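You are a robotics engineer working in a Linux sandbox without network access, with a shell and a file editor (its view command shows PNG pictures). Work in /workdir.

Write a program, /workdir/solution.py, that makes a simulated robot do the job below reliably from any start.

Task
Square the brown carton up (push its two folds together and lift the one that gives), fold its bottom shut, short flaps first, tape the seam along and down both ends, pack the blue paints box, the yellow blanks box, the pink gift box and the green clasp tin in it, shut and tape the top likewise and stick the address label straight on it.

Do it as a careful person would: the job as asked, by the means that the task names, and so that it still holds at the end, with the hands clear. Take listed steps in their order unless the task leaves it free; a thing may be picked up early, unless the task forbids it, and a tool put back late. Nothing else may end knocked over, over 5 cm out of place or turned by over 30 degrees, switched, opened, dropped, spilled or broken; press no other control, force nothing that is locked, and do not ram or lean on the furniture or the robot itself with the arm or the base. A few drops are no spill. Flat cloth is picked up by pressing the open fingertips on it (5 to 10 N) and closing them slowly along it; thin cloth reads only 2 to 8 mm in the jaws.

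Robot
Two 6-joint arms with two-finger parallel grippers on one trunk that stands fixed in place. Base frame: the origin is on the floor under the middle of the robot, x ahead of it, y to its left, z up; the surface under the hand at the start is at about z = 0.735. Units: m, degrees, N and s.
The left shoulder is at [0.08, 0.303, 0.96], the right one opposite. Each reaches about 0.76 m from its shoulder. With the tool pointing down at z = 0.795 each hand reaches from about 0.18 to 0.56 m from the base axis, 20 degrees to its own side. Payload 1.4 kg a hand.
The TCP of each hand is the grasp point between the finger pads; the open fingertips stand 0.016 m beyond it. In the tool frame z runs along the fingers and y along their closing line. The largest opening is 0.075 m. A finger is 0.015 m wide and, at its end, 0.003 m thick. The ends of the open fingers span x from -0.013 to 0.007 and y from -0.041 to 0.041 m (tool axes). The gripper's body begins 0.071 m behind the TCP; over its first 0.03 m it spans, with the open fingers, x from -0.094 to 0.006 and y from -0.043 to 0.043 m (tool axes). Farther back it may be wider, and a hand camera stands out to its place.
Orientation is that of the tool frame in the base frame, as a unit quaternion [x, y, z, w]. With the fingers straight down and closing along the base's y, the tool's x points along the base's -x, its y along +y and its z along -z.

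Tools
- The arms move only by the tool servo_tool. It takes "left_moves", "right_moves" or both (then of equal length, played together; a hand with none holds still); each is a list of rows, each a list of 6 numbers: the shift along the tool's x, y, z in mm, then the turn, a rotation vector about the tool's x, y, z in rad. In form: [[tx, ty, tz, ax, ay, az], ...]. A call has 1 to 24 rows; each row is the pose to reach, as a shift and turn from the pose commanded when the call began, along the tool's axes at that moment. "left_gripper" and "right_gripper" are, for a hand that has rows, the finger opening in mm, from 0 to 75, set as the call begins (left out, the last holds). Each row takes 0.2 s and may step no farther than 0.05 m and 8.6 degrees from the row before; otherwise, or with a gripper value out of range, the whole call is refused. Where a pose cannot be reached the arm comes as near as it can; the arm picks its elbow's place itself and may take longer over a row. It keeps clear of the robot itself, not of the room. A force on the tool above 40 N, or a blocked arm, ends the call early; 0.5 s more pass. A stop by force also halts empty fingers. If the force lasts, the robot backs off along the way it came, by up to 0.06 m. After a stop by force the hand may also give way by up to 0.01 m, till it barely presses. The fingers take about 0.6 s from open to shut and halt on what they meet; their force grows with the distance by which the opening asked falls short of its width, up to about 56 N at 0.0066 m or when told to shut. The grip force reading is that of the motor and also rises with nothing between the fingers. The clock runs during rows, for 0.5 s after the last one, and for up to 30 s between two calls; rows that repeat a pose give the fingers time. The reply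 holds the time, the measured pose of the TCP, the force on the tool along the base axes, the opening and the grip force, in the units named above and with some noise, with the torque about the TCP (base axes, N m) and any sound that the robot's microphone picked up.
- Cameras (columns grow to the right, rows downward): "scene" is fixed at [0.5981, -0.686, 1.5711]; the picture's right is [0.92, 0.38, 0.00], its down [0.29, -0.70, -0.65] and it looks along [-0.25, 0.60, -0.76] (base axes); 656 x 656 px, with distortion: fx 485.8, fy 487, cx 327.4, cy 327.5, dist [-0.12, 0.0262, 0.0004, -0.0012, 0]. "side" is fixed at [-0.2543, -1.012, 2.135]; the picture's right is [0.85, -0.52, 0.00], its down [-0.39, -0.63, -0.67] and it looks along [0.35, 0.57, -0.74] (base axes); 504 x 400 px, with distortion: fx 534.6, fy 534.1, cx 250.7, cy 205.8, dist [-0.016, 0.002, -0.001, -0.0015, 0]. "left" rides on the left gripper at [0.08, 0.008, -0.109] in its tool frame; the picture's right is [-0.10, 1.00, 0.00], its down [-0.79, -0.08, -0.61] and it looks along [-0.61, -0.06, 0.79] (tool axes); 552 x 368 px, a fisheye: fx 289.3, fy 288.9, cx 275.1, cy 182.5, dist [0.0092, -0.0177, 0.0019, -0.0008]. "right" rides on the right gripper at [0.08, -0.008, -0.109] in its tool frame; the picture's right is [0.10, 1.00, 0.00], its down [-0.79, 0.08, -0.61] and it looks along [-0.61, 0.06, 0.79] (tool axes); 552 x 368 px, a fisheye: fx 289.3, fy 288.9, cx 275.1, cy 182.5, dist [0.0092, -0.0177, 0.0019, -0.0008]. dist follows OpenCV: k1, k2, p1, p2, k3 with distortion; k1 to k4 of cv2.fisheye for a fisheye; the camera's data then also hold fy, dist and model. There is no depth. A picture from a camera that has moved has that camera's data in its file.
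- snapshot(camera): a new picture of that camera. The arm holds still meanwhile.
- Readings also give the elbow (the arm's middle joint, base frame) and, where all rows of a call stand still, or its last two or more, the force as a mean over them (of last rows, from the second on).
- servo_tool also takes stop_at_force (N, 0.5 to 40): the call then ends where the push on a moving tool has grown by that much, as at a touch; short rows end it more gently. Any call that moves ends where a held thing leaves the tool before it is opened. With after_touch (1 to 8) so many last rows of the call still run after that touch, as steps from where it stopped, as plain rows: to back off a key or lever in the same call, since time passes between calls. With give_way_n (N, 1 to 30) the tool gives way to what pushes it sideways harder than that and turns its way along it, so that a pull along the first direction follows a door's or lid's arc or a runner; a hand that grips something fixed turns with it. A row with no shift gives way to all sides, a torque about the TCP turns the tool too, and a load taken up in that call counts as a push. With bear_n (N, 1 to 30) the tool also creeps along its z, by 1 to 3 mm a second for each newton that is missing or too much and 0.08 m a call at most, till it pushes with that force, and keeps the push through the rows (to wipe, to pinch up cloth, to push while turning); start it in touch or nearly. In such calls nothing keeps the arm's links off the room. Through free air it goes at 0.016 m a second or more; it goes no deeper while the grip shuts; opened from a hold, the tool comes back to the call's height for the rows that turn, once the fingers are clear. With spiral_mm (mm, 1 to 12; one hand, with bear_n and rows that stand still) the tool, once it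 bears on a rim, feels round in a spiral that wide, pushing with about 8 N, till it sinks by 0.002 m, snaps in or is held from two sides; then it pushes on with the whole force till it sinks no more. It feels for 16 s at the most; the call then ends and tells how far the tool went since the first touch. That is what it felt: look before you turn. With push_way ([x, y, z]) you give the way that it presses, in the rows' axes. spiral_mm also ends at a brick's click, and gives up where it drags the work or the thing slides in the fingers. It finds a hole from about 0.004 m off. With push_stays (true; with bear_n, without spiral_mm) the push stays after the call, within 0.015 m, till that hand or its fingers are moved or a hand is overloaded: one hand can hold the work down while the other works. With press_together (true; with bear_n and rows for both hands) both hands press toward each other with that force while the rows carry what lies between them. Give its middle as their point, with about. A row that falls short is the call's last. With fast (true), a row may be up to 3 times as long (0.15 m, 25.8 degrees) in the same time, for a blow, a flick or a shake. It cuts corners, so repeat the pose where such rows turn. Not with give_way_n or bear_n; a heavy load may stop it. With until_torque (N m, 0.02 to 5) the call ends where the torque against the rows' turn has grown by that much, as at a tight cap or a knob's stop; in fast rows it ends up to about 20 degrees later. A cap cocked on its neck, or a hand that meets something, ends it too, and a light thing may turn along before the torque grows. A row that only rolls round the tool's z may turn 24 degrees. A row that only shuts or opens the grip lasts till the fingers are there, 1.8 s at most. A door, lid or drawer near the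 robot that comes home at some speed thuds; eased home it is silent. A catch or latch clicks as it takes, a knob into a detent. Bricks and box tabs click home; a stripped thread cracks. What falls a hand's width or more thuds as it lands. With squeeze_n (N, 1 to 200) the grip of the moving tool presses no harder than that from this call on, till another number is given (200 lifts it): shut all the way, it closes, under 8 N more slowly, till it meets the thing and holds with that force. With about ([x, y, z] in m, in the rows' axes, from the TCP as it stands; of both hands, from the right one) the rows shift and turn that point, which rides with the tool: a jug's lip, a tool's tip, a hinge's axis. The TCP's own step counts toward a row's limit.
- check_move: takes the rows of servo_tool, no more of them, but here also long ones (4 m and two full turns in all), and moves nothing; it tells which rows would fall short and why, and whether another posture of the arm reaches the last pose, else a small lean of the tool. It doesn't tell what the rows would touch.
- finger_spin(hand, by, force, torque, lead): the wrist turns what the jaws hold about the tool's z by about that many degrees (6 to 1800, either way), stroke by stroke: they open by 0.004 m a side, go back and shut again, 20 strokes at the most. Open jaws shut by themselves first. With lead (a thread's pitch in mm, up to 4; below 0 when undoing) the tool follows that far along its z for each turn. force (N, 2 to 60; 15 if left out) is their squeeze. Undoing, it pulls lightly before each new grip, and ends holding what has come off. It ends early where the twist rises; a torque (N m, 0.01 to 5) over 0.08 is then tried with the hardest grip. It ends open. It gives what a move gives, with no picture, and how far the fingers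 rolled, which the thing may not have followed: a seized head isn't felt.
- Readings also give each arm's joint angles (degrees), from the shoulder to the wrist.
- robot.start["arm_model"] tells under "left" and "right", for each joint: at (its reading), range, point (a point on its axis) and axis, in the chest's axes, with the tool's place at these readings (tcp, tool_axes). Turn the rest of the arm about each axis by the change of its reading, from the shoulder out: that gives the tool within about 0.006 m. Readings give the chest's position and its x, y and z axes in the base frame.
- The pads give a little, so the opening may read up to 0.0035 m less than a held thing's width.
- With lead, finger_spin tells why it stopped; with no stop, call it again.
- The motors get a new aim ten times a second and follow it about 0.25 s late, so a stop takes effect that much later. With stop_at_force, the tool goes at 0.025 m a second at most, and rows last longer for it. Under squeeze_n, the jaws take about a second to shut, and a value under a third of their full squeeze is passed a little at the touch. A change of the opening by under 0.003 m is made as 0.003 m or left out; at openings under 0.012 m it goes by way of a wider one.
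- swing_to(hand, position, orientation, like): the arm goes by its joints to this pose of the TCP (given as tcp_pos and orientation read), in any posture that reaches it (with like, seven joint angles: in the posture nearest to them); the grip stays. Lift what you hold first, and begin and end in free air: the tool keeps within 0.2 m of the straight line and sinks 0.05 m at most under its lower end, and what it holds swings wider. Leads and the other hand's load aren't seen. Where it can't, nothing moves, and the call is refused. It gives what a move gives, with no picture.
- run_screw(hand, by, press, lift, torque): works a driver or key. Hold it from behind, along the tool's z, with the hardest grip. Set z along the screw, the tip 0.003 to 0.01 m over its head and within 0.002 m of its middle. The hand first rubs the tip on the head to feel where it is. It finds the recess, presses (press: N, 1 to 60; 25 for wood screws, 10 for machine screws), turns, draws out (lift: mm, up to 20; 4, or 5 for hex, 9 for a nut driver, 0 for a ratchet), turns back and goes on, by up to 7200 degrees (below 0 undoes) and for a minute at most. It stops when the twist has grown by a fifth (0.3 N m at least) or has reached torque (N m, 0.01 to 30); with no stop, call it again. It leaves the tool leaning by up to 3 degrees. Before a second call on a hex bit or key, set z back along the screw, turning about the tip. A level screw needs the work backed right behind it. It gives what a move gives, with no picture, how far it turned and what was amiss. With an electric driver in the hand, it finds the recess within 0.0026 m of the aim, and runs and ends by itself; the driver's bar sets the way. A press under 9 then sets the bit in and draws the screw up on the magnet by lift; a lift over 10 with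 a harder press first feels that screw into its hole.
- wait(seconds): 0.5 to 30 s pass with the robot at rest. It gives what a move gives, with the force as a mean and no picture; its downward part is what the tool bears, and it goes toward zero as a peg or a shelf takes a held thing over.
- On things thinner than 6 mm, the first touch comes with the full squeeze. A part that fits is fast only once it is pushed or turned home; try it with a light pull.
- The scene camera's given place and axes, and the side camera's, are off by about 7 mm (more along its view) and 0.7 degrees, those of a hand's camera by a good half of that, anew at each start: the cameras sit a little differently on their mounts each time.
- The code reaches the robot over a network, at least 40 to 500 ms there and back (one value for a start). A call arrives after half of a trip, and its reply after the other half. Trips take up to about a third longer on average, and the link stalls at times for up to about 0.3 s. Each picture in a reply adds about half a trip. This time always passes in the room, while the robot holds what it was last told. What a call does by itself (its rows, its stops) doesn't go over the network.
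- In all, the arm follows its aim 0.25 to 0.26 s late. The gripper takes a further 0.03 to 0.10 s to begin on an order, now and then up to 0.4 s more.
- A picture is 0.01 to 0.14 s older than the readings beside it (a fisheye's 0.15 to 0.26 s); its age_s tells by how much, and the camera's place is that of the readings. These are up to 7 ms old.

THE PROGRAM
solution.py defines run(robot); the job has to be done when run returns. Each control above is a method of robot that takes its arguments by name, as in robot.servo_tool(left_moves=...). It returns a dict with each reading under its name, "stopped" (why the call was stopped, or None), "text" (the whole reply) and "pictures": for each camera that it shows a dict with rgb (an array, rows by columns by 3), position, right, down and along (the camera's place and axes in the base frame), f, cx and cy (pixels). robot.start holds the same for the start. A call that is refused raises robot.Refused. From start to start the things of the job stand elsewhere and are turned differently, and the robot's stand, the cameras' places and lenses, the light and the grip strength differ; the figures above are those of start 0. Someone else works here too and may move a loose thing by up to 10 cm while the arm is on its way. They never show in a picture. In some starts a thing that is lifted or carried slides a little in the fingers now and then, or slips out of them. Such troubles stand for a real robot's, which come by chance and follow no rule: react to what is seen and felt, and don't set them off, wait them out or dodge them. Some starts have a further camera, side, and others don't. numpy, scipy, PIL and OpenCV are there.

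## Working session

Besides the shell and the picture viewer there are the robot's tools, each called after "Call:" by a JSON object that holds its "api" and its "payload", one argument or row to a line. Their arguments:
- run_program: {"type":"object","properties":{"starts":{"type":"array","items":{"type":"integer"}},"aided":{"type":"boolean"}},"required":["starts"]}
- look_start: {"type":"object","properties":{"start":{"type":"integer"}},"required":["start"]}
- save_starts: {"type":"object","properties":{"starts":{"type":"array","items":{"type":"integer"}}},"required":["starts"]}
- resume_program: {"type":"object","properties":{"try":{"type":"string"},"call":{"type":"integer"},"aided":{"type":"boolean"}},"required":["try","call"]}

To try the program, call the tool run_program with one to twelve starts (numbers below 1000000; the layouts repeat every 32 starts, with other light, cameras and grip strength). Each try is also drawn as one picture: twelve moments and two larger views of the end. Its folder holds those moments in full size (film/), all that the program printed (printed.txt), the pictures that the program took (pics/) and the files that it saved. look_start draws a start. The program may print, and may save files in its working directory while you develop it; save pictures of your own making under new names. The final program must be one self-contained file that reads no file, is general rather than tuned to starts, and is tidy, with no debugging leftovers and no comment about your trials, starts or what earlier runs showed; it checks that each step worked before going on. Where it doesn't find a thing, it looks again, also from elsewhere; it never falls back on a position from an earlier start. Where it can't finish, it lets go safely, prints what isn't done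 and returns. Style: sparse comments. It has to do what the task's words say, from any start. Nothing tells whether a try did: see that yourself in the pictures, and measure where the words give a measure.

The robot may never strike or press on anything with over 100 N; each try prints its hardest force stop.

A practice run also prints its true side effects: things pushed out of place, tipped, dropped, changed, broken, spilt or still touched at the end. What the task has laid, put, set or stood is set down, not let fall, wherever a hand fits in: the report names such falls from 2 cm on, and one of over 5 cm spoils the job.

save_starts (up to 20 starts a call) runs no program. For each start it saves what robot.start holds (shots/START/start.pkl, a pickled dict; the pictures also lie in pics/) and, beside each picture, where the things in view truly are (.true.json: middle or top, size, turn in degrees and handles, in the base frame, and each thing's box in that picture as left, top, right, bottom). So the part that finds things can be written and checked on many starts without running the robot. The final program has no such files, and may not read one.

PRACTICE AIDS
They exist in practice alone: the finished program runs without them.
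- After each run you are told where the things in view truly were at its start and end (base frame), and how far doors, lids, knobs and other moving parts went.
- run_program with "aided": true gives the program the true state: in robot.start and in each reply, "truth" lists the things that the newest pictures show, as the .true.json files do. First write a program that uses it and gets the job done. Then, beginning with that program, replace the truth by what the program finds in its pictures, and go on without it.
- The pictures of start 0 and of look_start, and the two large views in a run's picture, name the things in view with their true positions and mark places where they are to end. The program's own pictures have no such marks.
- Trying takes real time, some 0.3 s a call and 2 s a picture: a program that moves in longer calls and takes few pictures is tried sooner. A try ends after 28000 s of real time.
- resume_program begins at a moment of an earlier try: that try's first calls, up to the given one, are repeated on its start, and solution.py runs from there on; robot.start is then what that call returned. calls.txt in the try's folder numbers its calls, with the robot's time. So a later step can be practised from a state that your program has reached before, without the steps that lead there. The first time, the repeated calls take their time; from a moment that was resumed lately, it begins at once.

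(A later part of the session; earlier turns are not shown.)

```bash
cd /workdir && wc -l dev/*.py && ls runs | tail -12 && cat dev/rig.py
```

```text
    28 dev/dbg.py
    85 dev/ex.py
   263 dev/eyes.py
   136 dev/geo.py
   181 dev/hands.py
    88 dev/harness.py
   188 dev/job.py
    50 dev/kin.py
    65 dev/plan.py
   385 dev/rig.py
    36 dev/rig0.py
   332 dev/seal.py
   228 dev/see.py
    70 dev/see0.py
   266 dev/setup.py
    79 dev/things.py
    46 dev/vt.py
   252 dev/work.py
  2778 total
062_start58
063_start58
064_start58
065_start64
065_start71
065_start76
066_start0
067_start0
068_start69
068_start71
068_start76
068_start93
from kin import *
import contextlib
import re
from scipy.spatial.distance import cdist

TABLE = 0.735
DRAG, DRAG_PER_LOAD = vec(0.4, 0.34, 0.05, 0.8, 0.85, 0.8), vec(0.05, 0.15, 0.22, 0.33, 0.4, 0.3)
SAG, SAG_PER_LOAD = vec(0, 0.06, 0.1, -0.06, 0.09, 0), vec(0, -0.03, -0.06, 0.05, -0.46, 0)
STIFF = np.radians(vec(80, 80, 80, 10, 10, 10))
MOST_GIVE = 0.092
ERROR_MEAN = np.r_[np.zeros(6), 0.25, 0.15, 0.1, 0.5, 0.5, 1.0, np.zeros(2), np.zeros(5), np.zeros(6)]
ERROR_SPREAD = np.r_[1.0, 1.5, 1.5, 3, 2, 4, 0.15, 0.12, 0.1, 0.35, 0.3, 0.6, 0.8, 0.5, 7, 6, 3, 0.5, 1.0, 4, 4, 4, 0.35, 0.35, 0.35]
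MM_DEG = np.r_[[1e-3] * 3, [np.pi / 180] * 3]
FREE_LOW = np.maximum(LOW + 6, (-100, -50, 35, -90, -90, -120))
TIP, UP, NONE = vec(-0.003, 0, 0.016), vec(0, 0, 1), vec(0, 0, 0)


def tip(p, R, point=TIP):
    """The tool pose that has this point of the hand at p."""
    return frame(vec(*p) - R @ vec(*point), R)


def up(T, height):
    return shifted(T, height * UP)


class Failure(Exception):
    pass


def hand_balls(width):
    """The hand as spheres (x, y, z, radius) in the tool frame."""
    balls = [(x, y * (width / 2 + 0.0015 + 0.0125 * t), 0.014 - 0.087 * t, 0.002 + 0.0125 * t)
             for t in (0, 0.15, 0.33, 0.55, 0.8) for y in (-1, 1)
             for x in np.linspace(0.005 - 0.012 * t, -0.011 - 0.068 * t, 2 + int(3 * t))]
    balls += [(x, y, -0.088, 0.019) for x in (-0.077, -0.044, -0.011) for y in (-0.033, 0, 0.033)]
    balls += [(-0.044, 0, z, 0.038) for z in (-0.13, -0.165, -0.2)]
    return np.array(balls + [(0.085, 0, -0.115, 0.022), (0.045, 0, -0.125, 0.015), (0.015, 0, -0.13, 0.015)])


def placed(T, balls):
    return np.c_[at(T, balls[:, :3]), balls[:, 3]]


def arm_gap(a, b):
    """The gap between two arms' spheres, less what the robot keeps free by itself."""
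    return (cdist(a[:, :3], b[:, :3]) - a[:, 3:] - b[:, 3]).min() - 0.02


def box_gaps(points, frames, halves):
    d = np.abs((points - frames[:, None, :3, 3]) @ frames[:, :3, :3]) - halves[:, None]
    return (np.linalg.norm(np.maximum(d, 0), axis=2) + np.minimum(d.max(2), 0)).min(0)


def stacked(boxes):
    return [np.array(part) for part in zip(*boxes)]


def clearance(boxes, balls):
    return (box_gaps(balls[:, :3], *stacked(boxes)) - balls[:, 3]).min()


def filling(boxes):
    """Spheres that fill these boxes."""
    balls = []
    for T, half in boxes:
        r = np.clip(min(half), 0.016, 0.03)
        spans = [np.linspace(-h, h, 1 + int(np.ceil(h / 0.8 / r))) for h in np.maximum(np.subtract(half, 0.75 * r), 0)]
        points = at(T, np.stack(np.meshgrid(*spans), -1).reshape(-1, 3))
        balls.append(np.c_[points, np.full(len(points), r)])
    return np.vstack(balls)


class Space(dict):
    """What the arms keep clear of: for each name, boxes as (frame, half sizes)."""

    def boxes(self, without=()):
        trunk = [(frame((0, 0, 0.75)), (0.12, 0.42, 0.21)), (frame((0, 0, 1.2)), (0.05, 0.06, 0.4))]
        trunk += [(frame((0.06, y, z)), half) for y in (-0.3, 0.3) for z, half in ((0.815, (0.1, 0.11, 0.04)), (1, (0.05, 0.05, 0.05)))]
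        return trunk + [box for name, group in self.items() if name not in without for box in group]

    def ruler(self, without=(), table=TABLE):
        frames, halves = stacked(self.boxes(without))
        return lambda balls: (np.minimum(box_gaps(balls[:, :3], frames, halves), balls[:, 2] - table) - balls[:, 3]).min()


class Arm:
    """An arm's commanded pose and a model of where its hand truly is.

    error holds joint offsets, backlash, wrist droop, the base's misplacement and the camera's.
    """

    held, hold, weight, heavy, cargo, astray = None, None, 0.0, NONE, np.zeros((0, 4)), False

    def __init__(self, name, side, reading):
        self.name, self.side = name, side
        self.error = ERROR_MEAN.copy()
        self.contact = TIP
        self.note(reading)
        self.rebase()

    def rebase(self, astray=False):
        self.way, self.push, self.astray = np.zeros(6), NONE, astray
        self.sent, self.aim = self.read, self.link(self.motor, self.way)

    def note(self, r):
        self.read = frame(r[self.name + '_tcp_pos'], Rot.from_quat(r[self.name + '_orientation']).as_matrix())
        self.motor = joints_of(self.side, r[self.name + '_joint angles'])
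        self.width, self.joints = r[self.name + '_grip_width'], r[self.name + '_joint angles']
        self.force = vec(*r[self.name + '_ft_force'])  #dbg

    def droop(self, q, e):
        _, P, A = forward(self.side, q)
        heavy = at(forward(self.side, q)[0], (-0.044, 0, -0.11))
        load = np.cross(heavy - P[3:5], (0, 0, -1))
        return np.r_[0, 0, 0, e[12:14] * np.tanh((load * A[3:5]).sum(1) / 0.02), 0]

    def stand(self, e):
        B = frame((0.06, 0.3 * self.side, 0.96))
        return B @ twist(np.r_[e[14:19], 0] * MM_DEG) @ inv(B)

    def link(self, motor, way, e=None):
        e = self.error if e is None else e
        return motor + e[:6] - e[6:12] * way + self.droop(motor, e)

    def hand(self, motor, way, e=None):
        e = self.error if e is None else e
        return self.stand(e) @ forward(self.side, self.link(motor, way, e))[0]

    @property
    def pose(self):
        return self.hand(self.motor, self.way)

    @property
    def goal(self):
        return self.stand(self.error) @ forward(self.side, self.aim)[0]

    @property
    def touch(self):
        return at(self.pose, self.contact)

    @property
    def lag(self):
        return self.touch - at(self.goal, self.contact)

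    def angles(self, T):
        return inverse(self.side, inv(self.stand(self.error)) @ T)[0]

    def room(self, T):
        q, room = inverse(self.side, inv(self.stand(self.error)) @ T)
        q = q - self.error[:6]
        return min(room + 3, (q - LOW).min() - 1.5, (HIGH - q).min() - 1.5, inverse(self.side, forward(self.side, q)[0])[1] + 3)

    def within(self, T, margin=3):
        """The pose, leaned about the fingertips as little as it takes to be in reach."""
        end = at(T, TIP)
        across = rz(heading(end - (0.06, 0.3 * self.side, 0))) @ vec(0, -1, 0)
        for lean in [0] + [k * s for k in range(3, 64, 3) for s in (1, -1)]:
            S = tip(end, turn(across, lean) @ T[:3, :3])
            if self.room(S) >= margin:
                return S
        return T

    def shape(self, width=None):
        """A function that gives the arm from its elbow on, with what it carries, as spheres for given link angles."""
        hand, stand = np.vstack([hand_balls(self.width if width is None else width), self.cargo]), self.stand(self.error)
        share = np.linspace(0, 1, 6)[:, None]

        def balls(q):
            T, P, _ = forward(self.side, q)
            bend = P[2] - 0.06 * (rz(q[0]) @ ry(q[1] + q[2]))[:, 0]
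            links = np.vstack([P[2], bend + (P[3] - bend) * share, (P[3] + P[4]) / 2])
            return placed(stand, np.vstack([placed(T, hand), np.c_[links, np.full(8, 0.036)]]))
        return balls

    def balls(self, T=None, width=None):
        return self.shape(width)(self.aim if T is None else self.angles(T))

    def lever(self, q, point=None):
        return jacobian(self.side, q, at(forward(self.side, q)[0], self.contact if point is None else point))[:3]

    def burden(self, q):
        """By how many degrees friction holds each joint back, and by how many its load does."""
        T, P, A = forward(self.side, q)
        middles = [(P[1] + P[2]) / 2, (P[2] + P[3]) / 2, (P[3] + P[4]) / 2, at(T, (-0.044, 0, -0.1))]
        own = sum(np.cross(p - P, (0, 0, -w)) * (np.arange(6) <= last)[:, None]
                  for p, w, last in zip(middles, (12.8, 9.8, 3.9, 7.8), (1, 2, 3, 5)))
        own = (own * A).sum(1)
        carried = -self.lever(q, self.heavy)[2] * self.weight
        total = own + carried - self.push @ self.lever(q)
        return DRAG + DRAG_PER_LOAD * np.abs(total), SAG + SAG_PER_LOAD * own - carried / STIFF

    @property
    def pressing(self):
        """The force that the hand puts on what it touches, reckoned from how far the joints are held back."""
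        drag, sag = self.burden(self.motor)
        torque = (inverse(self.side, self.sent)[0] - self.motor - sag - drag * self.way) * STIFF
        weight = 1 / (drag * STIFF + 0.15)
        return np.linalg.lstsq(self.lever(self.motor).T * weight[:, None], torque * weight, rcond=None)[0]

    def order(self, q, push=None, extra=0):
        """The pose to command so that the links come to q against friction and backlash, and push with that force."""
        self.push = self.push if push is None else push
        self.way = np.clip(self.way + (q - self.aim) / 0.25, -1, 1)
        self.aim = q
        e = self.error
        drag, sag = self.burden(q)
        motor = q - e[:6] - self.droop(q - e[:6], e) + (e[6:12] + drag) * self.way + sag + extra
        give = self.lever(q).T @ self.push / STIFF
        motor += give * min(1, MOST_GIVE / (np.linalg.norm(self.lever(q, NONE) @ np.radians(give)) + 1e-9))
        return forward(self.side, np.clip(motor, LOW - 1, HIGH + 1))[0]


def strides(knots, pace, n=None):
    """Joint angles at even steps along these knots, with a rest at each so that no corner is cut."""
    lengths = np.array([np.max(np.abs(b - a) / vec(0.7, 0.7, 0.8, 1, 1, 1.1)) for a, b in zip(knots, knots[1:])]) + 1e-6
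    counts = np.ceil(lengths / pace).astype(int)
    while counts.sum() + len(counts) - 1 < (n or 0):
        counts[np.argmax(lengths / counts)] += 1
    return [a + (b - a) * k / m for a, b, m in zip(knots, knots[1:], counts) for k in range(m + 1)][1:]


class Rig:
    def __init__(self, robot):
        self.robot, self.space, self.heard = robot, Space(), ''
        self.L, self.R = Arm('left', 1, robot.start), Arm('right', -1, robot.start)
        self.arms = (self.L, self.R)

    def call(self, name, **args):
        r = getattr(self.robot, name)(**args)
        if 'left_tcp_pos' in r:
            for arm in self.arms:
                arm.note(r)
        return r

    def other(self, arm):
        return self.R if arm is self.L else self.L

    def send(self, orders, jaws=None, patience=4, **options):
        """Play commanded poses, given for each arm in lists of equal length; jaws gives openings."""
        rows = {arm: [arm.sent] for arm in orders}
        for poses in zip(*orders.values()):
            ends = [(rows[arm][-1], T) for arm, T in zip(orders, poses)]
            n = 1 + int(max(np.max(np.divide(apart(*pair), (0.047, 8.2))) for pair in ends))
            for arm, pair in zip(orders, ends):
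                rows[arm] += [blend(*pair, (k + 1) / n) for k in range(n)]
        total = len(rows[arm]) - 1
        done = int(np.ceil(total / np.ceil(total / 24)))
        args = {arm.name + '_gripper': min(75.0, 1000.0 * width) for arm, width in (jaws or {}).items() if arm in rows}
        for arm in rows:
            steps = inv(arm.sent) @ np.array(rows[arm][1:done + 1])
            args[arm.name + '_moves'] = np.c_[steps[:, :3, 3] * 1000, rotvec(steps[:, :3, :3])].tolist()
        r = self.call('servo_tool', **args, **options)
        self.heard += ' '.join(re.findall('heard: (.*)', r['text']))
        if r['stopped']:
            say('STOP', r['stopped'])  #dbg
            for arm in self.arms:
                arm.rebase(astray=True)
            raise Failure(r['stopped'].split(';')[0].split(': ')[-1])
        short = re.search(r'(\w+) hand out of reach\D*(\d+).*?short by ([\d.]+) m and ([\d.]+) deg', r['text'])
        done, miss = (int(short[2]), vec(short[3], short[4])) if short else (done, 0)
        for arm, (*_, before, last) in ((arm, rows[arm][:done + 1]) for arm in rows):
            arm.sent = last
            if short and short[1] == arm.name:
                arm.sent, arm.astray = blend(last, before, min(1, np.mean(miss / np.add(apart(last, before), 1e-6)))), True
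        if np.any(miss > vec(0.03, 15)) or not patience:
            for arm in rows:
                arm.aim = arm.link(arm.motor, arm.way)
            raise Failure(f'the {short[1]} arm is in the way of the robot')
        if done < total:
            self.send({arm: rows[arm][done + 1:] for arm in rows}, patience=patience - bool(short), **options)

    def move(self, paths, step=0.03, swing=6.0, push=None, rows=1, **options):
        """Take the hands through true poses along straight lines, in step with each other."""
        paths = {arm: np.reshape(path, (-1, 4, 4)) for arm, path in paths.items()}
        dense = {arm: [arm.goal] for arm in paths}
        for i in range(max(map(len, paths.values()))):
            ends = {arm: (dense[arm][-1], path[min(i, len(path) - 1)]) for arm, path in paths.items()}
            n = max(rows, 1 + int(max(np.max(np.divide(apart(*ends[arm]), (step, swing))) for arm in paths) - 1e-6))
            for arm in paths:
                dense[arm] += [blend(*ends[arm], (k + 1) / n) for k in range(n)]
        for arm in paths:
            if min(arm.room(T) for T in dense[arm][1:]) < min(-2.5, arm.room(dense[arm][0]) - 0.5):
                raise Failure(f'the {arm.name} hand cannot reach there')
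        orders = {}
        for arm in paths:
            forces = np.linspace(arm.push, (push or {}).get(arm, arm.push), len(dense[arm]))
            orders[arm] = [arm.order(arm.angles(T), F) for T, F in zip(dense[arm][1:], forces[1:])]
        self.send(orders, **options)

    def route(self, arm, end, balls, other):
        """Link angles from where the arm is to end that keep clear of things and of the other arm's spheres."""
        ruler, chance = self.space.ruler(), np.random.default_rng(0)
        ends = [balls(arm.aim), balls(end)]
        gaps = [min(ruler(b), arm_gap(b, other)) for b in ends]

        def clear(q):
            b = balls(q)
            away = [np.linalg.norm(b[0, :3] - e[0, :3]) for e in ends]
            need = min(0.028, *(g + 0.15 * d - 0.002 for g, d in zip(gaps, away)))
            return ruler(b) > need and arm_gap(b, other) > need

        def free(a, b):
            return clear(b) and all(map(clear, chance.permutation(strides([a, b], 2.5))))

        def nearest(tree, q):
            return min(tree, key=lambda branch: np.abs(branch[-1] - q).sum())

        trees, knots = ([[arm.aim]], [[end]]), [arm.aim, end] if free(arm.aim, end) else None
        for k in range(2500):
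            if knots:
                break
            spread = min(15 + k / 10, 45) * vec(0.7, 0.8, 1, 1, 0.8, 0.8)
            q = arm.aim + (end - arm.aim) * chance.uniform(-0.1, 1.1) + spread * (chance.normal(size=6) - (0, 0.6, 0.4, 0, 0, 0))
            q = np.clip(q, FREE_LOW, HIGH - 6)
            branch = nearest(trees[k % 2], q)
            q = branch[-1] + (q - branch[-1]) * min(1, chance.uniform(5, 30) / np.abs(q - branch[-1]).max())
            if free(branch[-1], q):
                trees[k % 2].append(branch + [q])
                across = nearest(trees[1 - k % 2], q)
                if free(q, across[-1]):
                    knots = (branch + [q] + across[::-1])[::1 - 2 * (k % 2)]
        for _ in range(40 if knots and len(knots) > 2 else 0):
            i, j = np.sort(chance.choice(len(knots) - 1, 2, replace=False))
            a, b = (knots[n] + (knots[n + 1] - knots[n]) * np.clip(chance.uniform(-0.5, 1.5), 0, 1) for n in (i, j))
            if free(a, b):
                knots = knots[:i + 1] + [a, b] + knots[j + 1:]
                knots = [q for q, last in zip(knots, [None] + knots) if last is None or np.abs(q - last).max() > 1e-6]
            if len(knots) == 2:
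                break
        return knots

    def align(self, arm):
        """After a stop, make the pose that the robot holds as commanded known again."""
        arm.astray = False
        with contextlib.suppress(self.robot.Refused):
            self.call('swing_to', hand=arm.name, position=arm.sent[:3, 3].tolist(), like=list(arm.joints),
                      orientation=Rot.from_matrix(arm.sent[:3, :3]).as_quat().tolist())

    def travel(self, goals, jaws=None, pace=7.0):
        """Take the hands to true poses by their joints, round what is in the way."""
        for arm in goals:
            arm.push = NONE
            if arm.astray:
                self.align(arm)
        ends = {arm: arm.angles(goals[arm]) if arm in goals else arm.aim for arm in self.arms}
        shapes = {arm: arm.shape(max(arm.width, (jaws or {}).get(arm, 0))) for arm in self.arms}
        if min(arm.room(T) for arm, T in goals.items()) < -2.5:
            raise Failure('a place is out of reach')
        for first, second in sorted((self.arms, self.arms[::-1]), key=lambda pair: -arm_gap(shapes[pair[0]](ends[pair[0]]), pair[1].balls())):
            knots = {arm: self.route(arm, ends[arm], shapes[arm], shapes[other](q))
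                     for arm, other, q in ((first, second, second.aim), (second, first, ends[first])) if arm in goals}
            if all(knots.values()):
                break
        else:
            raise Failure('there is no free way for the hands')
        n = max(len(strides(k, pace)) for k in knots.values())
        ways = {arm: strides(k, pace, n) for arm, k in knots.items()}
        if len(ways) == 1 or all(arm_gap(*map(lambda arm, q: shapes[arm](q), ways, qs)) > 0.028 for qs in zip(*ways.values())):
            self.send({arm: [arm.order(q) for q in way] for arm, way in ways.items()}, jaws)
        else:
            for arm, k in knots.items():
                self.send({arm: [arm.order(q) for q in strides(k, pace)]}, jaws)

    def settle(self, *arms, tolerance=0.003):
        """Let free hands come to rest, and nudge them once if they stand off their goals."""
        self.send({arm: [arm.sent] for arm in arms})
        orders = {}
        for arm in arms:
            if apart(arm.pose, arm.goal)[0] > tolerance:
                miss = np.clip(arm.aim - arm.link(arm.motor, arm.way), -1.5, 1.5)
                miss *= np.abs(miss) > vec(0.2, 0.2, 0.25, 0.4, 0.5, 1)
                extra = np.where(miss * arm.way > 0, miss, 0)
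                arm.way = np.where(miss == 0, arm.way, np.sign(miss))
                orders[arm] = [arm.order(arm.aim, extra=extra)] * 2
        if orders:
            self.send(orders)

    def grip(self, arm, width, squeeze=200, rows=2):
        self.send({arm: [arm.sent] * rows}, {arm: width}, squeeze_n=squeeze)
        return arm.width

    def bear(self, push, rows=2):
        """Change the forces with which the hands push where they are."""
        self.move({arm: arm.goal for arm in push}, push=push, rows=rows)
```

```bash
cd /workdir && cat dev/hands.py
```

```text
from eyes import *

GRIP_WIDTH = {'gun': 0.022, **{tint: size[1] for tint, size in GOODS.items()}}
HEIGHT = {'gun': 0.043, **{tint: size[2] for tint, size in GOODS.items()}}
BY_HANDLE = [tip((-0.114, -0.0274, 0.007 + lean / 9000), down(0, lean)) for lean in (0, 15, 28)]
FOR_TAPING = frame((-0.089, -0.0274, 0.023), down(180))
ROLLER = vec(0.105, -0.0594, 0.029)
PACKING_LEANS, ANY_LEANS = {'blue': 30, 'yellow': 30, 'pink': 30, 'green': 10}, (10, 0, 20, 30, -12, 38, -25)


def holds(name, leans):
    """Tool poses in the frame of one of the goods."""
    turns = range(0, 360, 20 if name == 'green' else 180)
    return [tip((0, 0, 0.009 + abs(lean) / 7000), down(yaw, lean)) for lean in leans for yaw in turns]


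class Hands(Eyes):
    """Picking things up and putting them down."""

    def attempt(self, step, *args, tries=3, arms=None):
        for left in reversed(range(tries)):
            try:
                return step(*args)
            except (Failure, ValueError, self.robot.Refused) as trouble:
                say('!!', step.__name__, args[:1], trouble); say(traceback.format_exc()[-500:])  #dbg
                self.withdraw(arms or self.arms)
                if not left:
                    raise Failure(str(trouble))

    def withdraw(self, arms):
        """Stop pushing, let go of what is only pinched and draw the hands back a little."""
        for arm in arms:
            if arm.held and arm.width < GRIP_WIDTH[arm.held] - 0.012:
                self.unload(arm)
            arm.contact = arm.contact if arm.held else TIP
            try:
                self.move({arm: arm.goal}, push={arm: NONE}, rows=3, jaws=None if arm.held else {arm: max(arm.width + 0.012, 0.03)})
                if self.space.ruler()(arm.balls()) < 0.03:
                    self.move({arm: arm.within(up(arm.goal if arm.held else arm.goal @ frame((0, 0, -0.04)), 0.03))}, step=0.015)
            except (Failure, self.robot.Refused):
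                pass

    def load(self, arm, name, hold):
        arm.held, arm.hold = name, hold
        arm.cargo = placed(inv(hold), filling([(frame(middle), half) for middle, half in BULK[name]]))
        arm.weight, heavy, contact = (4.6, (-0.017, -0.014, 0.029), ROLLER) if name == 'gun' else (0.8, (0, 0, 0.017), NONE)
        arm.heavy, arm.contact = at(inv(hold), heavy), at(inv(hold), contact)

    def unload(self, arm):
        arm.held, arm.weight, arm.cargo, arm.contact = None, 0.0, Arm.cargo, TIP

    def graspable(self, arm, name):
        """A test of whether the hand can come down to a tool pose on this thing."""
        roomy = self.roomy(arm, GRIP_WIDTH[name] + 0.022, (name, 'flat'))
        return lambda T: roomy(T, 3, 0.004) and roomy(arm.within(up(T, 0.08)), 1, 0.015) and arm.room(up(T, 0.035)) > -1

    def find_again(self, name):
        """Look for a thing that has slipped from the fingers."""
        if name not in self.space and all(arm.held != name for arm in self.arms):
            self.stand_aside(vec(*self.seen[name][:2], TABLE)[None], [arm for arm in self.arms if not arm.held])
            self.search(name)

    def take(self, arm, name, hold):
        self.find_again(name)
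        x, width = self.seen[name], GRIP_WIDTH[name]
        self.travel({arm: arm.within(up(planar(x) @ hold, 0.08))}, {arm: width + 0.024})
        self.settle(arm)
        found = self.note_down(name, self.refit(name, [self.look(arm.name)], x, 0.025), 0.5, 0.3)
        if not found:
            self.stand_aside(vec(*x[:2], TABLE)[None], [arm])
            self.search(name)
        T = planar(self.seen[name]) @ hold
        if not found or not self.roomy(arm, width + 0.02, (name, 'flat'))(T, -1, -0.004):
            raise Failure(f'the {WORDS[name]} is not where it was')
        self.move({arm: arm.within(up(T, 0.052), 0)}, step=0.015)
        self.settle(arm)
        self.move({arm: arm.within(up(T, HEIGHT[name] - 0.022), -1)}, step=0.012)
        if arm.lag[2] > 0.009:
            raise Failure(f'a fingertip came down on the {WORDS[name]}')
        self.move({arm: T}, step=0.012)
        self.grip(arm, 0, 200 if name == 'gun' else 30, rows=4)
        say(self.robot.n, 'took', name, arm.width, arm.lag)  #dbg
        if not -0.009 < arm.width - width < 0.003:
            raise Failure(f'the {WORDS[name]} is not held well')
        self.load(arm, name, inv(planar(self.seen[name])) @ arm.pose)
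        del self.space[name]
        self.move({arm: [up(T, 0.02), arm.within(up(T, 0.075))]}, step=0.02)

    def put(self, arm, x):
        name, T = arm.held, planar(x) @ arm.hold
        self.travel({arm: arm.within(up(T, 0.07))})
        self.move({arm: up(T, 0.02)}, step=0.02)
        self.settle(arm)
        for height in (0.008, 0.002, -0.004, -0.009, -0.014):
            self.move({arm: up(T, height)})
            if arm.pose[2, 3] - arm.goal[2, 3] > 0.004:
                break
        self.unload(arm)
        self.move({arm: up(arm.goal, arm.pose[2, 3] - arm.goal[2, 3])})
        self.grip(arm, GRIP_WIDTH[name] + 0.024, rows=3)
        self.seen[name], self.space[name] = vec(*x), bulk_of(name, x)
        self.move({arm: [arm.within(up(T, 0.035), 0), arm.within(up(T, 0.08))]})
        self.note_down(name, self.refit(name, [self.look(arm.name)], x, 0.025), 0.5, 0.3)

    def on_table(self, name, x):
        """Whether all of a thing would be on the table there."""
        P = filling(bulk_of(name, x))
        return P[:, 0].min() > self.near + 0.03 and P[:, 1].min() > self.right + 0.03

    def packer(self, name):
        return self.R if name == 'green' else self.L

    def packing_hold(self, name, x, test=None):
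        arm = self.packer(name)
        test = test or self.graspable(arm, name)
        for off in (0, -5, 5):
            usable = [hold for hold in holds(name, [PACKING_LEANS[name] + off]) if test(planar(x) @ hold)]
            if usable:
                return max(usable, key=lambda hold: arm.room(planar(x) @ hold))
        return None

    def staging(self, name, reserved):
        """A hold and a place to which one of the goods can be moved so that it is out of the way and easy to pack."""
        arm, x, others = self.packer(name), self.seen[name], self.space.boxes((name,))
        test = self.graspable(arm, name)
        usable = [hold for hold in holds(name, ANY_LEANS) if test(planar(x) @ hold)]
        spots = []
        for p in grid(np.arange(self.near + 0.05, 0.66, 0.03), arm.side * np.arange(0.1, 0.66, 0.03)).reshape(-1, 3) if usable else ():
            facing = heading(p - (0.06, 0.3 * arm.side, 0))
            for yaw in x[2] + wrap(facing + vec(0, 30, -30, 60, -60) - x[2], 180) if name != 'green' else x[2:]:
                spot = vec(p[0], p[1], yaw)
                gap = min(clearance(others, filling(bulk_of(name, spot))), clearance(bulk_of(name, spot), reserved) + 0.015)
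                if gap > 0.022 and self.on_table(name, spot):
                    spots.append((np.hypot(*(spot - x)[:2]) + abs(wrap(yaw - facing, 180)) / 600 - 4 * min(gap, 0.05), spot))
        best = None, None
        for _, spot in sorted(spots, key=lambda s: s[0])[:60]:
            hold = next((hold for hold in usable if test(planar(spot) @ hold)), None)
            if hold is not None and self.packing_hold(name, spot, test) is not None:
                return hold, spot
            if hold is not None and best[0] is None:
                best = hold, spot
        return best

    def slide(self, name, reserved):
        """Slide one of the goods that cannot be grasped where it stands under a fingertip to where it can."""
        arm, x = self.packer(name), self.seen[name]
        roomy, test, others = self.roomy(arm, 0, (name,)), self.graspable(arm, name), self.space.boxes((name,))
        inward, options = unit(vec(0.06 - x[0], 0.3 * arm.side - x[1], 0)), []
        for aside, far in itertools.product((0, 25, -25, 55, -55, 90, -90), (0.05, 0.09)):
            shift = rz(aside) @ inward * far
            gap = min(clearance(others, filling(bulk_of(name, x + s * shift))) for s in (0.5, 1))
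            gain = min(gap, 0.015) * 3000 + 30 * any(test(planar(x + shift) @ hold) for hold in holds(name, ANY_LEANS))
            for lean, roll, inset in itertools.product((20, 35, 50, 65, 75), (0, 90, -90), (0, 0.012)):
                T = tip(vec(x[0], x[1], TABLE + GOODS[name][2]) + inset * inward, down(heading(-inward), lean, roll))
                if self.on_table(name, x + shift) and all(roomy(shifted(T, d), 0, 0.004) for d in (NONE, shift)):
                    options.append((gain + min(arm.room(T), 6) * 5 - lean / 4 + 100 * shift @ inward - 500 * inset, T, shift))
        if not options:
            raise Failure(f'the {WORDS[name]} is out of reach')
        _, T, shift = max(options, key=lambda option: option[0])
        say('slide', name, shift, arm.angles(T))  #dbg
        self.travel({arm: arm.within(shifted(T, 0.03 * inward + 0.05 * UP), 1)}, {arm: 0})
        self.move({arm: [arm.within(up(T, 0.02), -1), T]}, step=0.012)
        self.bear({arm: -3.5 * UP})
        self.move({arm: shifted(T, shift)}, step=0.012, push={arm: unit(shift) - 3.5 * UP})
        self.bear({arm: NONE})
        self.move({arm: arm.within(up(arm.goal, 0.05))})
        self.seen[name], self.space[name] = x + shift, bulk_of(name, x + shift)
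        self.stand_aside(vec(*x[:2], TABLE)[None], [arm])
        self.search(name)

    def restage(self, name, reserved):
        arm = self.packer(name)
        self.find_again(name)
        hold, spot = (arm.hold, self.spot) if arm.held else self.staging(name, reserved)
        if hold is None:
            return False
        self.spot = spot
        if not arm.held:
            self.take(arm, name, hold)
        self.put(arm, spot)
        return True
```

```bash
cd /workdir && cat dev/setup.py
```

```text
from hands import *

SEAM = 112
UPPER_TIP = vec(-0.003, 0.007, 0.016)


def at_fold(C, gap=0.0):
    """The left hand at the fold of the flat carton that stays."""
    return C @ tip((0, 0.185 + gap, 0.004), rx(-38) @ down(), (-0.003, -0.003, 0.016))


def fold_point(angle):
    return vec(0, -0.035, CARD) + rx(-angle) @ vec(0, -2 * HALF_SHORT, 0)


def under_fold(C, angle, gap=0.0):
    """The right hand at the fold that gives, when that has been raised by an angle."""
    R = rx(np.interp(angle, (60, 140), (38, 15))) @ down(0, np.interp(angle, (20, 90), (0, 15)))
    return C @ tip(fold_point(angle) - (0, gap, 0), R, UPPER_TIP)


def pinch(pitch, aside=15):
    return ry(pitch) @ rz(aside) @ down(0, 90, -90)


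def on_top_flap(x):
    """The poses from before to round the uppermost bottom flap of the lying carton."""
    middle = tube(x) @ vec(0, 0, 0, 1) * 2 - planar(x) @ vec(0, HALF_SHORT, CARD / 2, 1)
    top = frame(middle[:3], rz(x[2]))
    return [top @ frame((-0.142, 0, 0.022), pinch(42)), top @ frame((-0.095, 0, 0.002), pinch(25))]


class Setup(Hands):
    """Making room, and raising the flat carton to an open one that stands bottom up."""

    shear, gun_home = 8, None

    def squaring_room(self, x):
        """The spheres that carton and hands take while it is dragged to x and squared there."""
        C, flat = planar(x), self.seen['flat']
        sweep = [box for s in (0.25, 0.5, 0.75, 1) for box in bulk_of('flat', flat + s * np.r_[x[:2] - flat[:2], wrap(x[2] - flat[2])])]
        lean = [(C @ frame((0, 0.195, 0), rx(-45)) @ frame((0, 0, 0.075)), (0.13, 0.02, 0.075))]
        hands = [self.L.balls(at_fold(C, 0.015), 0), self.R.balls(under_fold(C, 2, 0.015), 0.008)]
        return np.vstack([filling(sweep + lean), *hands])

    def parking(self, reserved):
        """A place where the tape gun can be changed from the hold by which it is fetched to that for taping, with the former."""
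        R, boxes, options = self.R, self.space.boxes(('flat', 'gun', *GOODS)), []
        goods, test = [self.space[name] for name in GOODS if name in self.space], self.graspable(R, 'gun')
        hold = next((hold for hold in BY_HANDLE if test(planar(self.seen['gun']) @ hold)), BY_HANDLE[-1])
        for x in itertools.product(np.arange(0.28, 0.66, 0.03), np.arange(-0.62, -0.2, 0.03), (-110, -95, -80, -65, 65, 80, 95, 110)):
            room = min(R.room(up(planar(x) @ T, high)) for T in (hold, FOR_TAPING) for high in (0, 0.05))
            if room > 3 and x[0] > self.near + 0.06 and x[1] > self.right + 0.07:
                gun = filling(bulk_of('gun', x))
                hand = np.vstack([R.balls(planar(x) @ T, 0.045) for T in (hold, FOR_TAPING)])
                gap = min(clearance(bulk_of('gun', x), reserved), clearance(boxes, np.vstack([gun, hand])) - 0.01)
                crowd = sum(clearance(thing, np.vstack([gun, hand])) < 0.015 for thing in goods)
                options.append((min(gap, 0.03) * 600 + min(room, 12) - 6 * crowd + 20 * min(x[1] - self.right, 0.14), gap, vec(*x)))
        return max(options, key=lambda option: option[0], default=(0, -1, None))[1:] + (hold,)

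    def plan_table(self):
        """Choose where the carton is squared and worked on, and where the tape gun waits."""
        self.bench = frame((max(0.43, self.near + 0.09), 0, TABLE), rz(SEAM))
        boxes, spots, least = self.space.boxes(('flat', 'gun', *GOODS)), [], max(0.39, self.near + 0.06)
        self.turning = np.array([(*at(self.bench, p), 0.05) for p in grid(*[np.linspace(-0.12, 0.12, 7)] * 2, 0.03).reshape(-1, 3)
                                 if np.hypot(*p[:2]) < 0.13])
        for x in itertools.product(least + vec(0, 0.025, 0.05), np.arange(-0.14, 0.1, 0.03), (-10, 0, 10, 20, 30)):
            x = vec(*x)
            poses = on_top_flap(np.r_[x, 0]) + [under_fold(planar(x), a) for a in (2, 90, 140)]
            if min(self.L.room(at_fold(planar(x))), *map(self.R.room, poses)) > 3:
                gap = min(clearance(boxes, self.squaring_room(x)), *(clearance(boxes, self.R.balls(T)) + 0.02 for T in poses[:2]))
                spots.append((np.abs((x - (0.42, -0.02, 3)) / (0.05, 0.06, 20)).sum() - 300 * min(gap, 0.025), x))
        plans = []
        for cost, x in sorted(spots, key=lambda spot: spot[0])[:8]:
            room = np.vstack([self.squaring_room(x), self.turning])
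            gap, park, hold = self.parking(room)
            plans.append((cost - 200 * min(gap, 0.02), x, park, hold, room))
            if gap > 0.02:
                break
        _, self.squaring, self.park, self.by_handle, room = min(plans, key=lambda plan: plan[0])
        hands = [self.R.balls(planar(self.park) @ T, 0.045) for T in (self.by_handle, FOR_TAPING)]
        self.reserved = np.vstack([room, filling(bulk_of('gun', self.park)), *hands])

    def relay_gun(self, x, hold):
        if not self.R.held:
            self.take(self.R, 'gun', hold)
        self.put(self.R, x)

    def clear_table(self):
        """Move the goods out of the way of the work, and the tape gun to where it waits."""
        for name in GOODS:
            self.check_on(name)
        self.plan_table()
        say('plan', self.squaring, self.park)  #dbg
        for turn_no in range(4):
            in_the_way = [name for name in GOODS if clearance(self.space[name], self.reserved) < 0.01]
            moved = [self.attempt(self.restage, name, self.reserved) for name in in_the_way]
            if in_the_way and not any(moved):
                self.attempt(self.slide, in_the_way[turn_no % len(in_the_way)], self.reserved)
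        self.attempt(self.take, self.R, 'gun', self.by_handle)
        self.gun_home = self.seen['gun']
        self.attempt(self.relay_gun, self.park, self.by_handle)

    def check_on(self, name):
        """Look for a thing anew if the scene camera shows that it is no longer where it was."""
        pic = self.look('scene')
        fit = self.refit(name, [pic], self.seen[name], 0.015)
        if fit.shown > 0.6 and fit.support < 0.45:
            self.search(name, pic)

    def see_flat(self):
        self.stand_aside(filling(self.space['flat'])[:, :3], self.arms)
        pic = self.look('scene')
        if not self.note_down('flat', self.refit('flat', [pic], self.seen['flat'], 0.04), 0.7):
            self.search('flat', pic)
        return self.seen['flat']

    def drag_flat(self):
        """Slide the flat carton under two fingertips to where it is squared."""
        for _ in range(5):
            x = self.see_flat()
            by = np.r_[self.squaring[:2] - x[:2], wrap(self.squaring[2] - x[2])]
            if np.abs(by / (0.012, 0.018, 6)).max() < 1:
                return
            by /= np.ceil(abs(by[2]) / 50 + 1e-6)
            line = rz(-x[2] - by[2] / 2)[:, 1]
            line *= min(0.13, 0.095 / (abs(line[0]) + 1e-6))

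            def tips(s, high=0.0):
                return {arm: arm.within(tip(at(planar(x + s * by), arm.side * line + (0.011 + high) * UP),
                                            rx(-15 * arm.side) @ down(0, 10))) for arm in self.arms}

            self.travel(tips(0, 0.05), {self.L: 0, self.R: 0})
            self.move(tips(0), step=0.015)
            self.bear({arm: -4 * UP for arm in self.arms})
            way = [tips(s) for s in np.linspace(0.2, 1, 5)]
            pull = {arm: 1.5 * units((way[-1][arm] - way[-2][arm])[:3, 3]) - 4 * UP for arm in self.arms}
            self.move({arm: [poses[arm] for poses in way] for arm in self.arms}, step=0.015, push=pull)
            self.bear({arm: NONE for arm in self.arms})
            self.move(tips(1, 0.04), step=0.02)
            self.seen['flat'], self.space['flat'] = x + by, bulk_of('flat', x + by)
        raise Failure('the carton does not slide')

    def push_folds(self, C):
        """Push the two folds of the flat carton together until the one that gives rises."""
        L, R = self.arms
        Y = C[:3, 1]
        self.bear({L: -2 * UP, R: -2 * UP})
        self.move({L: at_fold(C), R: under_fold(C, 2)}, rows=10, push={L: -5 * Y - 2 * UP, R: 5 * Y - 2 * UP})
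        start = {arm: arm.touch for arm in self.arms}
        self.tell('touch', L, R)  #dbg
        for force, lift in ((14, 0), (18, 0.012), (22, 0.02), (26, 0.026), (28, 0.035)):
            self.move({L: at_fold(C), R: up(under_fold(C, 2), lift)}, rows=3, push={L: -force * Y - 2 * UP, R: force * Y + 0.5 * UP})
            closed, risen = (R.touch - start[R] - L.touch + start[L]) @ Y, (R.touch - start[R])[2]
            self.tell((force, round(closed, 3), round(risen, 3)), L, R)  #dbg
            if closed > 0.035:
                raise Failure('a fingertip slipped over the fold')
            if risen > 0.022:
                return
        raise Failure('the fold does not rise')

    def raise_fold(self, start):
        """Carry the fold that gives up and over, so far beyond square that it springs back to square."""
        L, R = self.arms
        C = planar(self.seen['flat'])
        Y = C[:3, 1]
        L.contact, R.contact = vec(-0.003, -0.003, 0.016), UPPER_TIP
        self.travel({L: up(at_fold(C, 0.015), 0.035), R: up(under_fold(C, start, 0.015), 0.035)}, {L: 0, R: 0.008})
        self.move({L: at_fold(C, 0.015), R: under_fold(C, start, 0.015)}, step=0.01)
        if start < 10:
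            self.push_folds(C)
        else:
            self.move({L: at_fold(C), R: under_fold(C, start)}, rows=6, push={L: -2 * Y - 2 * UP, R: Y})
        for angle, aim, share in ((25, 0.185, 1), (45, 0.185, 1), (65, 0.185, 1), (85, 0.185, 1), (100, 0.185, 1), (110, 0.12, 1),
                                  (112, 0.09, 1), (125, 0.11, 1), (136, 0.11, 1), (120, 0.1, 0.4), (95, 0.03, 0)):
            if angle < start:
                continue
            bracing = L.push.any() and angle < 112
            way, arc = unit(vec(0, aim, 0) - fold_point(angle)), rx(-angle)[:, 2]
            force = C[:3, :3] @ way * min(14, share * min(0.1 + 0.016 * angle, 0.9) / 0.15 / max(way @ arc, 0.05))
            self.move({L: at_fold(C) if bracing else L.within(shifted(at_fold(C), 0.1 * Y + 0.13 * UP)), R: under_fold(C, angle)},
                      step=0.015, push={R: force, L: bracing * (-(force @ Y) * Y - 2 * UP)})
            if angle > 130:
                self.call('wait', seconds=4)
            self.tell(angle, L, R)  #dbg
        self.move({R: shifted(R.goal, 0.03 * UP - 0.04 * Y)})
        L.contact = R.contact = TIP

    def watch(self, shape, x, spread, shift=0.03, turns=(-10, -5, 0, 5, 10), least=0.6):
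        """The carton's shape as the scene camera sees it, if need be with the free hands drawn aside."""
        for again in (False, True):
            if again:
                self.stand_aside(shape.corners(x).reshape(-1, 3), [arm for arm in self.arms if not arm.push.any() and not arm.held])
            pic = self.look('scene')
            fit = Fit([pic], shape, seek([pic], shape, x, shift, turns), spread, (9, 6, 4, 3, 2.5))
            self.robot.judge_carton(pic, shape, fit)  #dbg
            if fit.support > least and fit.shown > (0.3 if again else 0.55):
                return fit.x
        raise Failure('the carton is not as it should be')

    def see_tube(self):
        """Where the lying carton is and how far it has been raised."""
        self.space['flat'] = [(planar(self.seen['flat']) @ frame((0, 0.07, 0.077)), (0.13, 0.17, 0.08))]
        self.stand_aside(filling(self.space['flat'])[:, :3], self.arms)
        pic, shape = self.look('scene'), carton_shape(tube, OPEN)
        starts = [seek([pic], shape, np.r_[self.seen['flat'], shear, OPEN], 0.05, (-10, 0, 10)) for shear in (10, -5, -20, -40, -60, -85)]
        fit = max((Fit([pic], shape, x, (0.03, 0.03, 10, 10, 0, 0, 0, 0), (9, 6, 4, 3, 2.5)) for x in starts), key=lambda f: f.count * f.support)
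        self.robot.judge_carton(pic, shape, fit)  #dbg
        if fit.support < 0.6:
            raise Failure('the carton is not as it should be')
        self.seen['flat'], self.space['flat'] = fit.x[:3], carton_bulk(tube(fit.x), OPEN, OPEN)
        return fit.x

    def stand_up(self, x):
        """Pinch the lying carton by a bottom flap and stand it bottom up at the bench."""
        R, (before, around) = self.R, on_top_flap(x)
        self.travel({R: up(before, 0.06)}, {R: 0.065})
        self.move({R: before}, step=0.015)
        self.move({R: around}, step=0.015)
        self.move({R: up(around, 0.02)}, rows=5, jaws={R: 0}, squeeze_n=200)
        self.tell('pinch', R)  #dbg
        if not 0.0012 < R.width < 0.006:
            self.move({R: [around, before, up(before, 0.06)]}, step=0.015, jaws={R: 0.065})
            raise Failure('the flap is not pinched')
        C, D = frame(around[:3, 3], rz(x[2])), self.bench @ frame((0, HALF_SHORT, 0), rz(90))
        way = [C @ frame((0.01, 0, 0.115), pinch(35)), frame((D[0, 3], -0.02, 1.03), rz(-25) @ pinch(65)),
               frame((D[0, 3], -0.07, 1.02), rz(-80) @ pinch(90)), D @ frame((0, 0, 0.26), pinch(100))]
        self.move({R: way}, step=0.025)
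        self.move({R: D @ frame((0, 0, 0.222), pinch(95))}, step=0.01)
        self.grip(R, 0.04, rows=3)
        del self.space['flat']
        self.place_carton(up(self.bench, 0.127), OPEN, OPEN)
        self.move({R: R.within(D @ frame((0.003, 0, 0.28), pinch(105)), 0)})

    def square_up(self):
        """Raise the carton from wherever it has got to, until it stays square, and stand it up."""
        for _ in range(4):
            if 'flat' not in self.space:
                return
            x = self.see_tube()
            if x[3] > -7:
                return self.stand_up(x)
            if x[3] < -80:
                self.drag_flat()
            self.raise_fold(2 if x[3] < -80 else 90 + x[3])
        raise Failure('the carton does not stay square')

    def place_carton(self, B, upper, lower):
        self.box, self.upper, self.lower = B, upper, lower
        self.space['carton'] = carton_bulk(B, upper, lower)

    def see_carton(self, upper=None, loose=0, **options):
        """The frame of the standing carton, given roughly how its upper flaps stand."""
        high, upper = self.box[2, 3], self.upper if upper is None else upper
        x = np.r_[self.box[:2, 3], heading(self.box[:3, 0]), self.shear, upper]
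        x = self.watch(carton_shape(lambda x: planar(x, high), self.lower), x,
                       (0.03, 0.03, 10, 1.5 + abs(self.shear) / 2, *[loose] * 4), **options)
        self.shear = x[3]
        self.place_carton(planar(x, high), x[4:], self.lower)
        return self.box

    def checkpoint(self, tag):  #dbg
        type(self.robot).__name__ == 'Dry' or keep(self, tag)  #dbg

    def tell(self, what, *arms):  #dbg
        say(self.robot.n, what, *['%s lag %s P %s' % (a.name[0], (a.lag * 1000).round(0), a.pressing.round(0)) for a in arms], self.robot.peek())  #dbg
```

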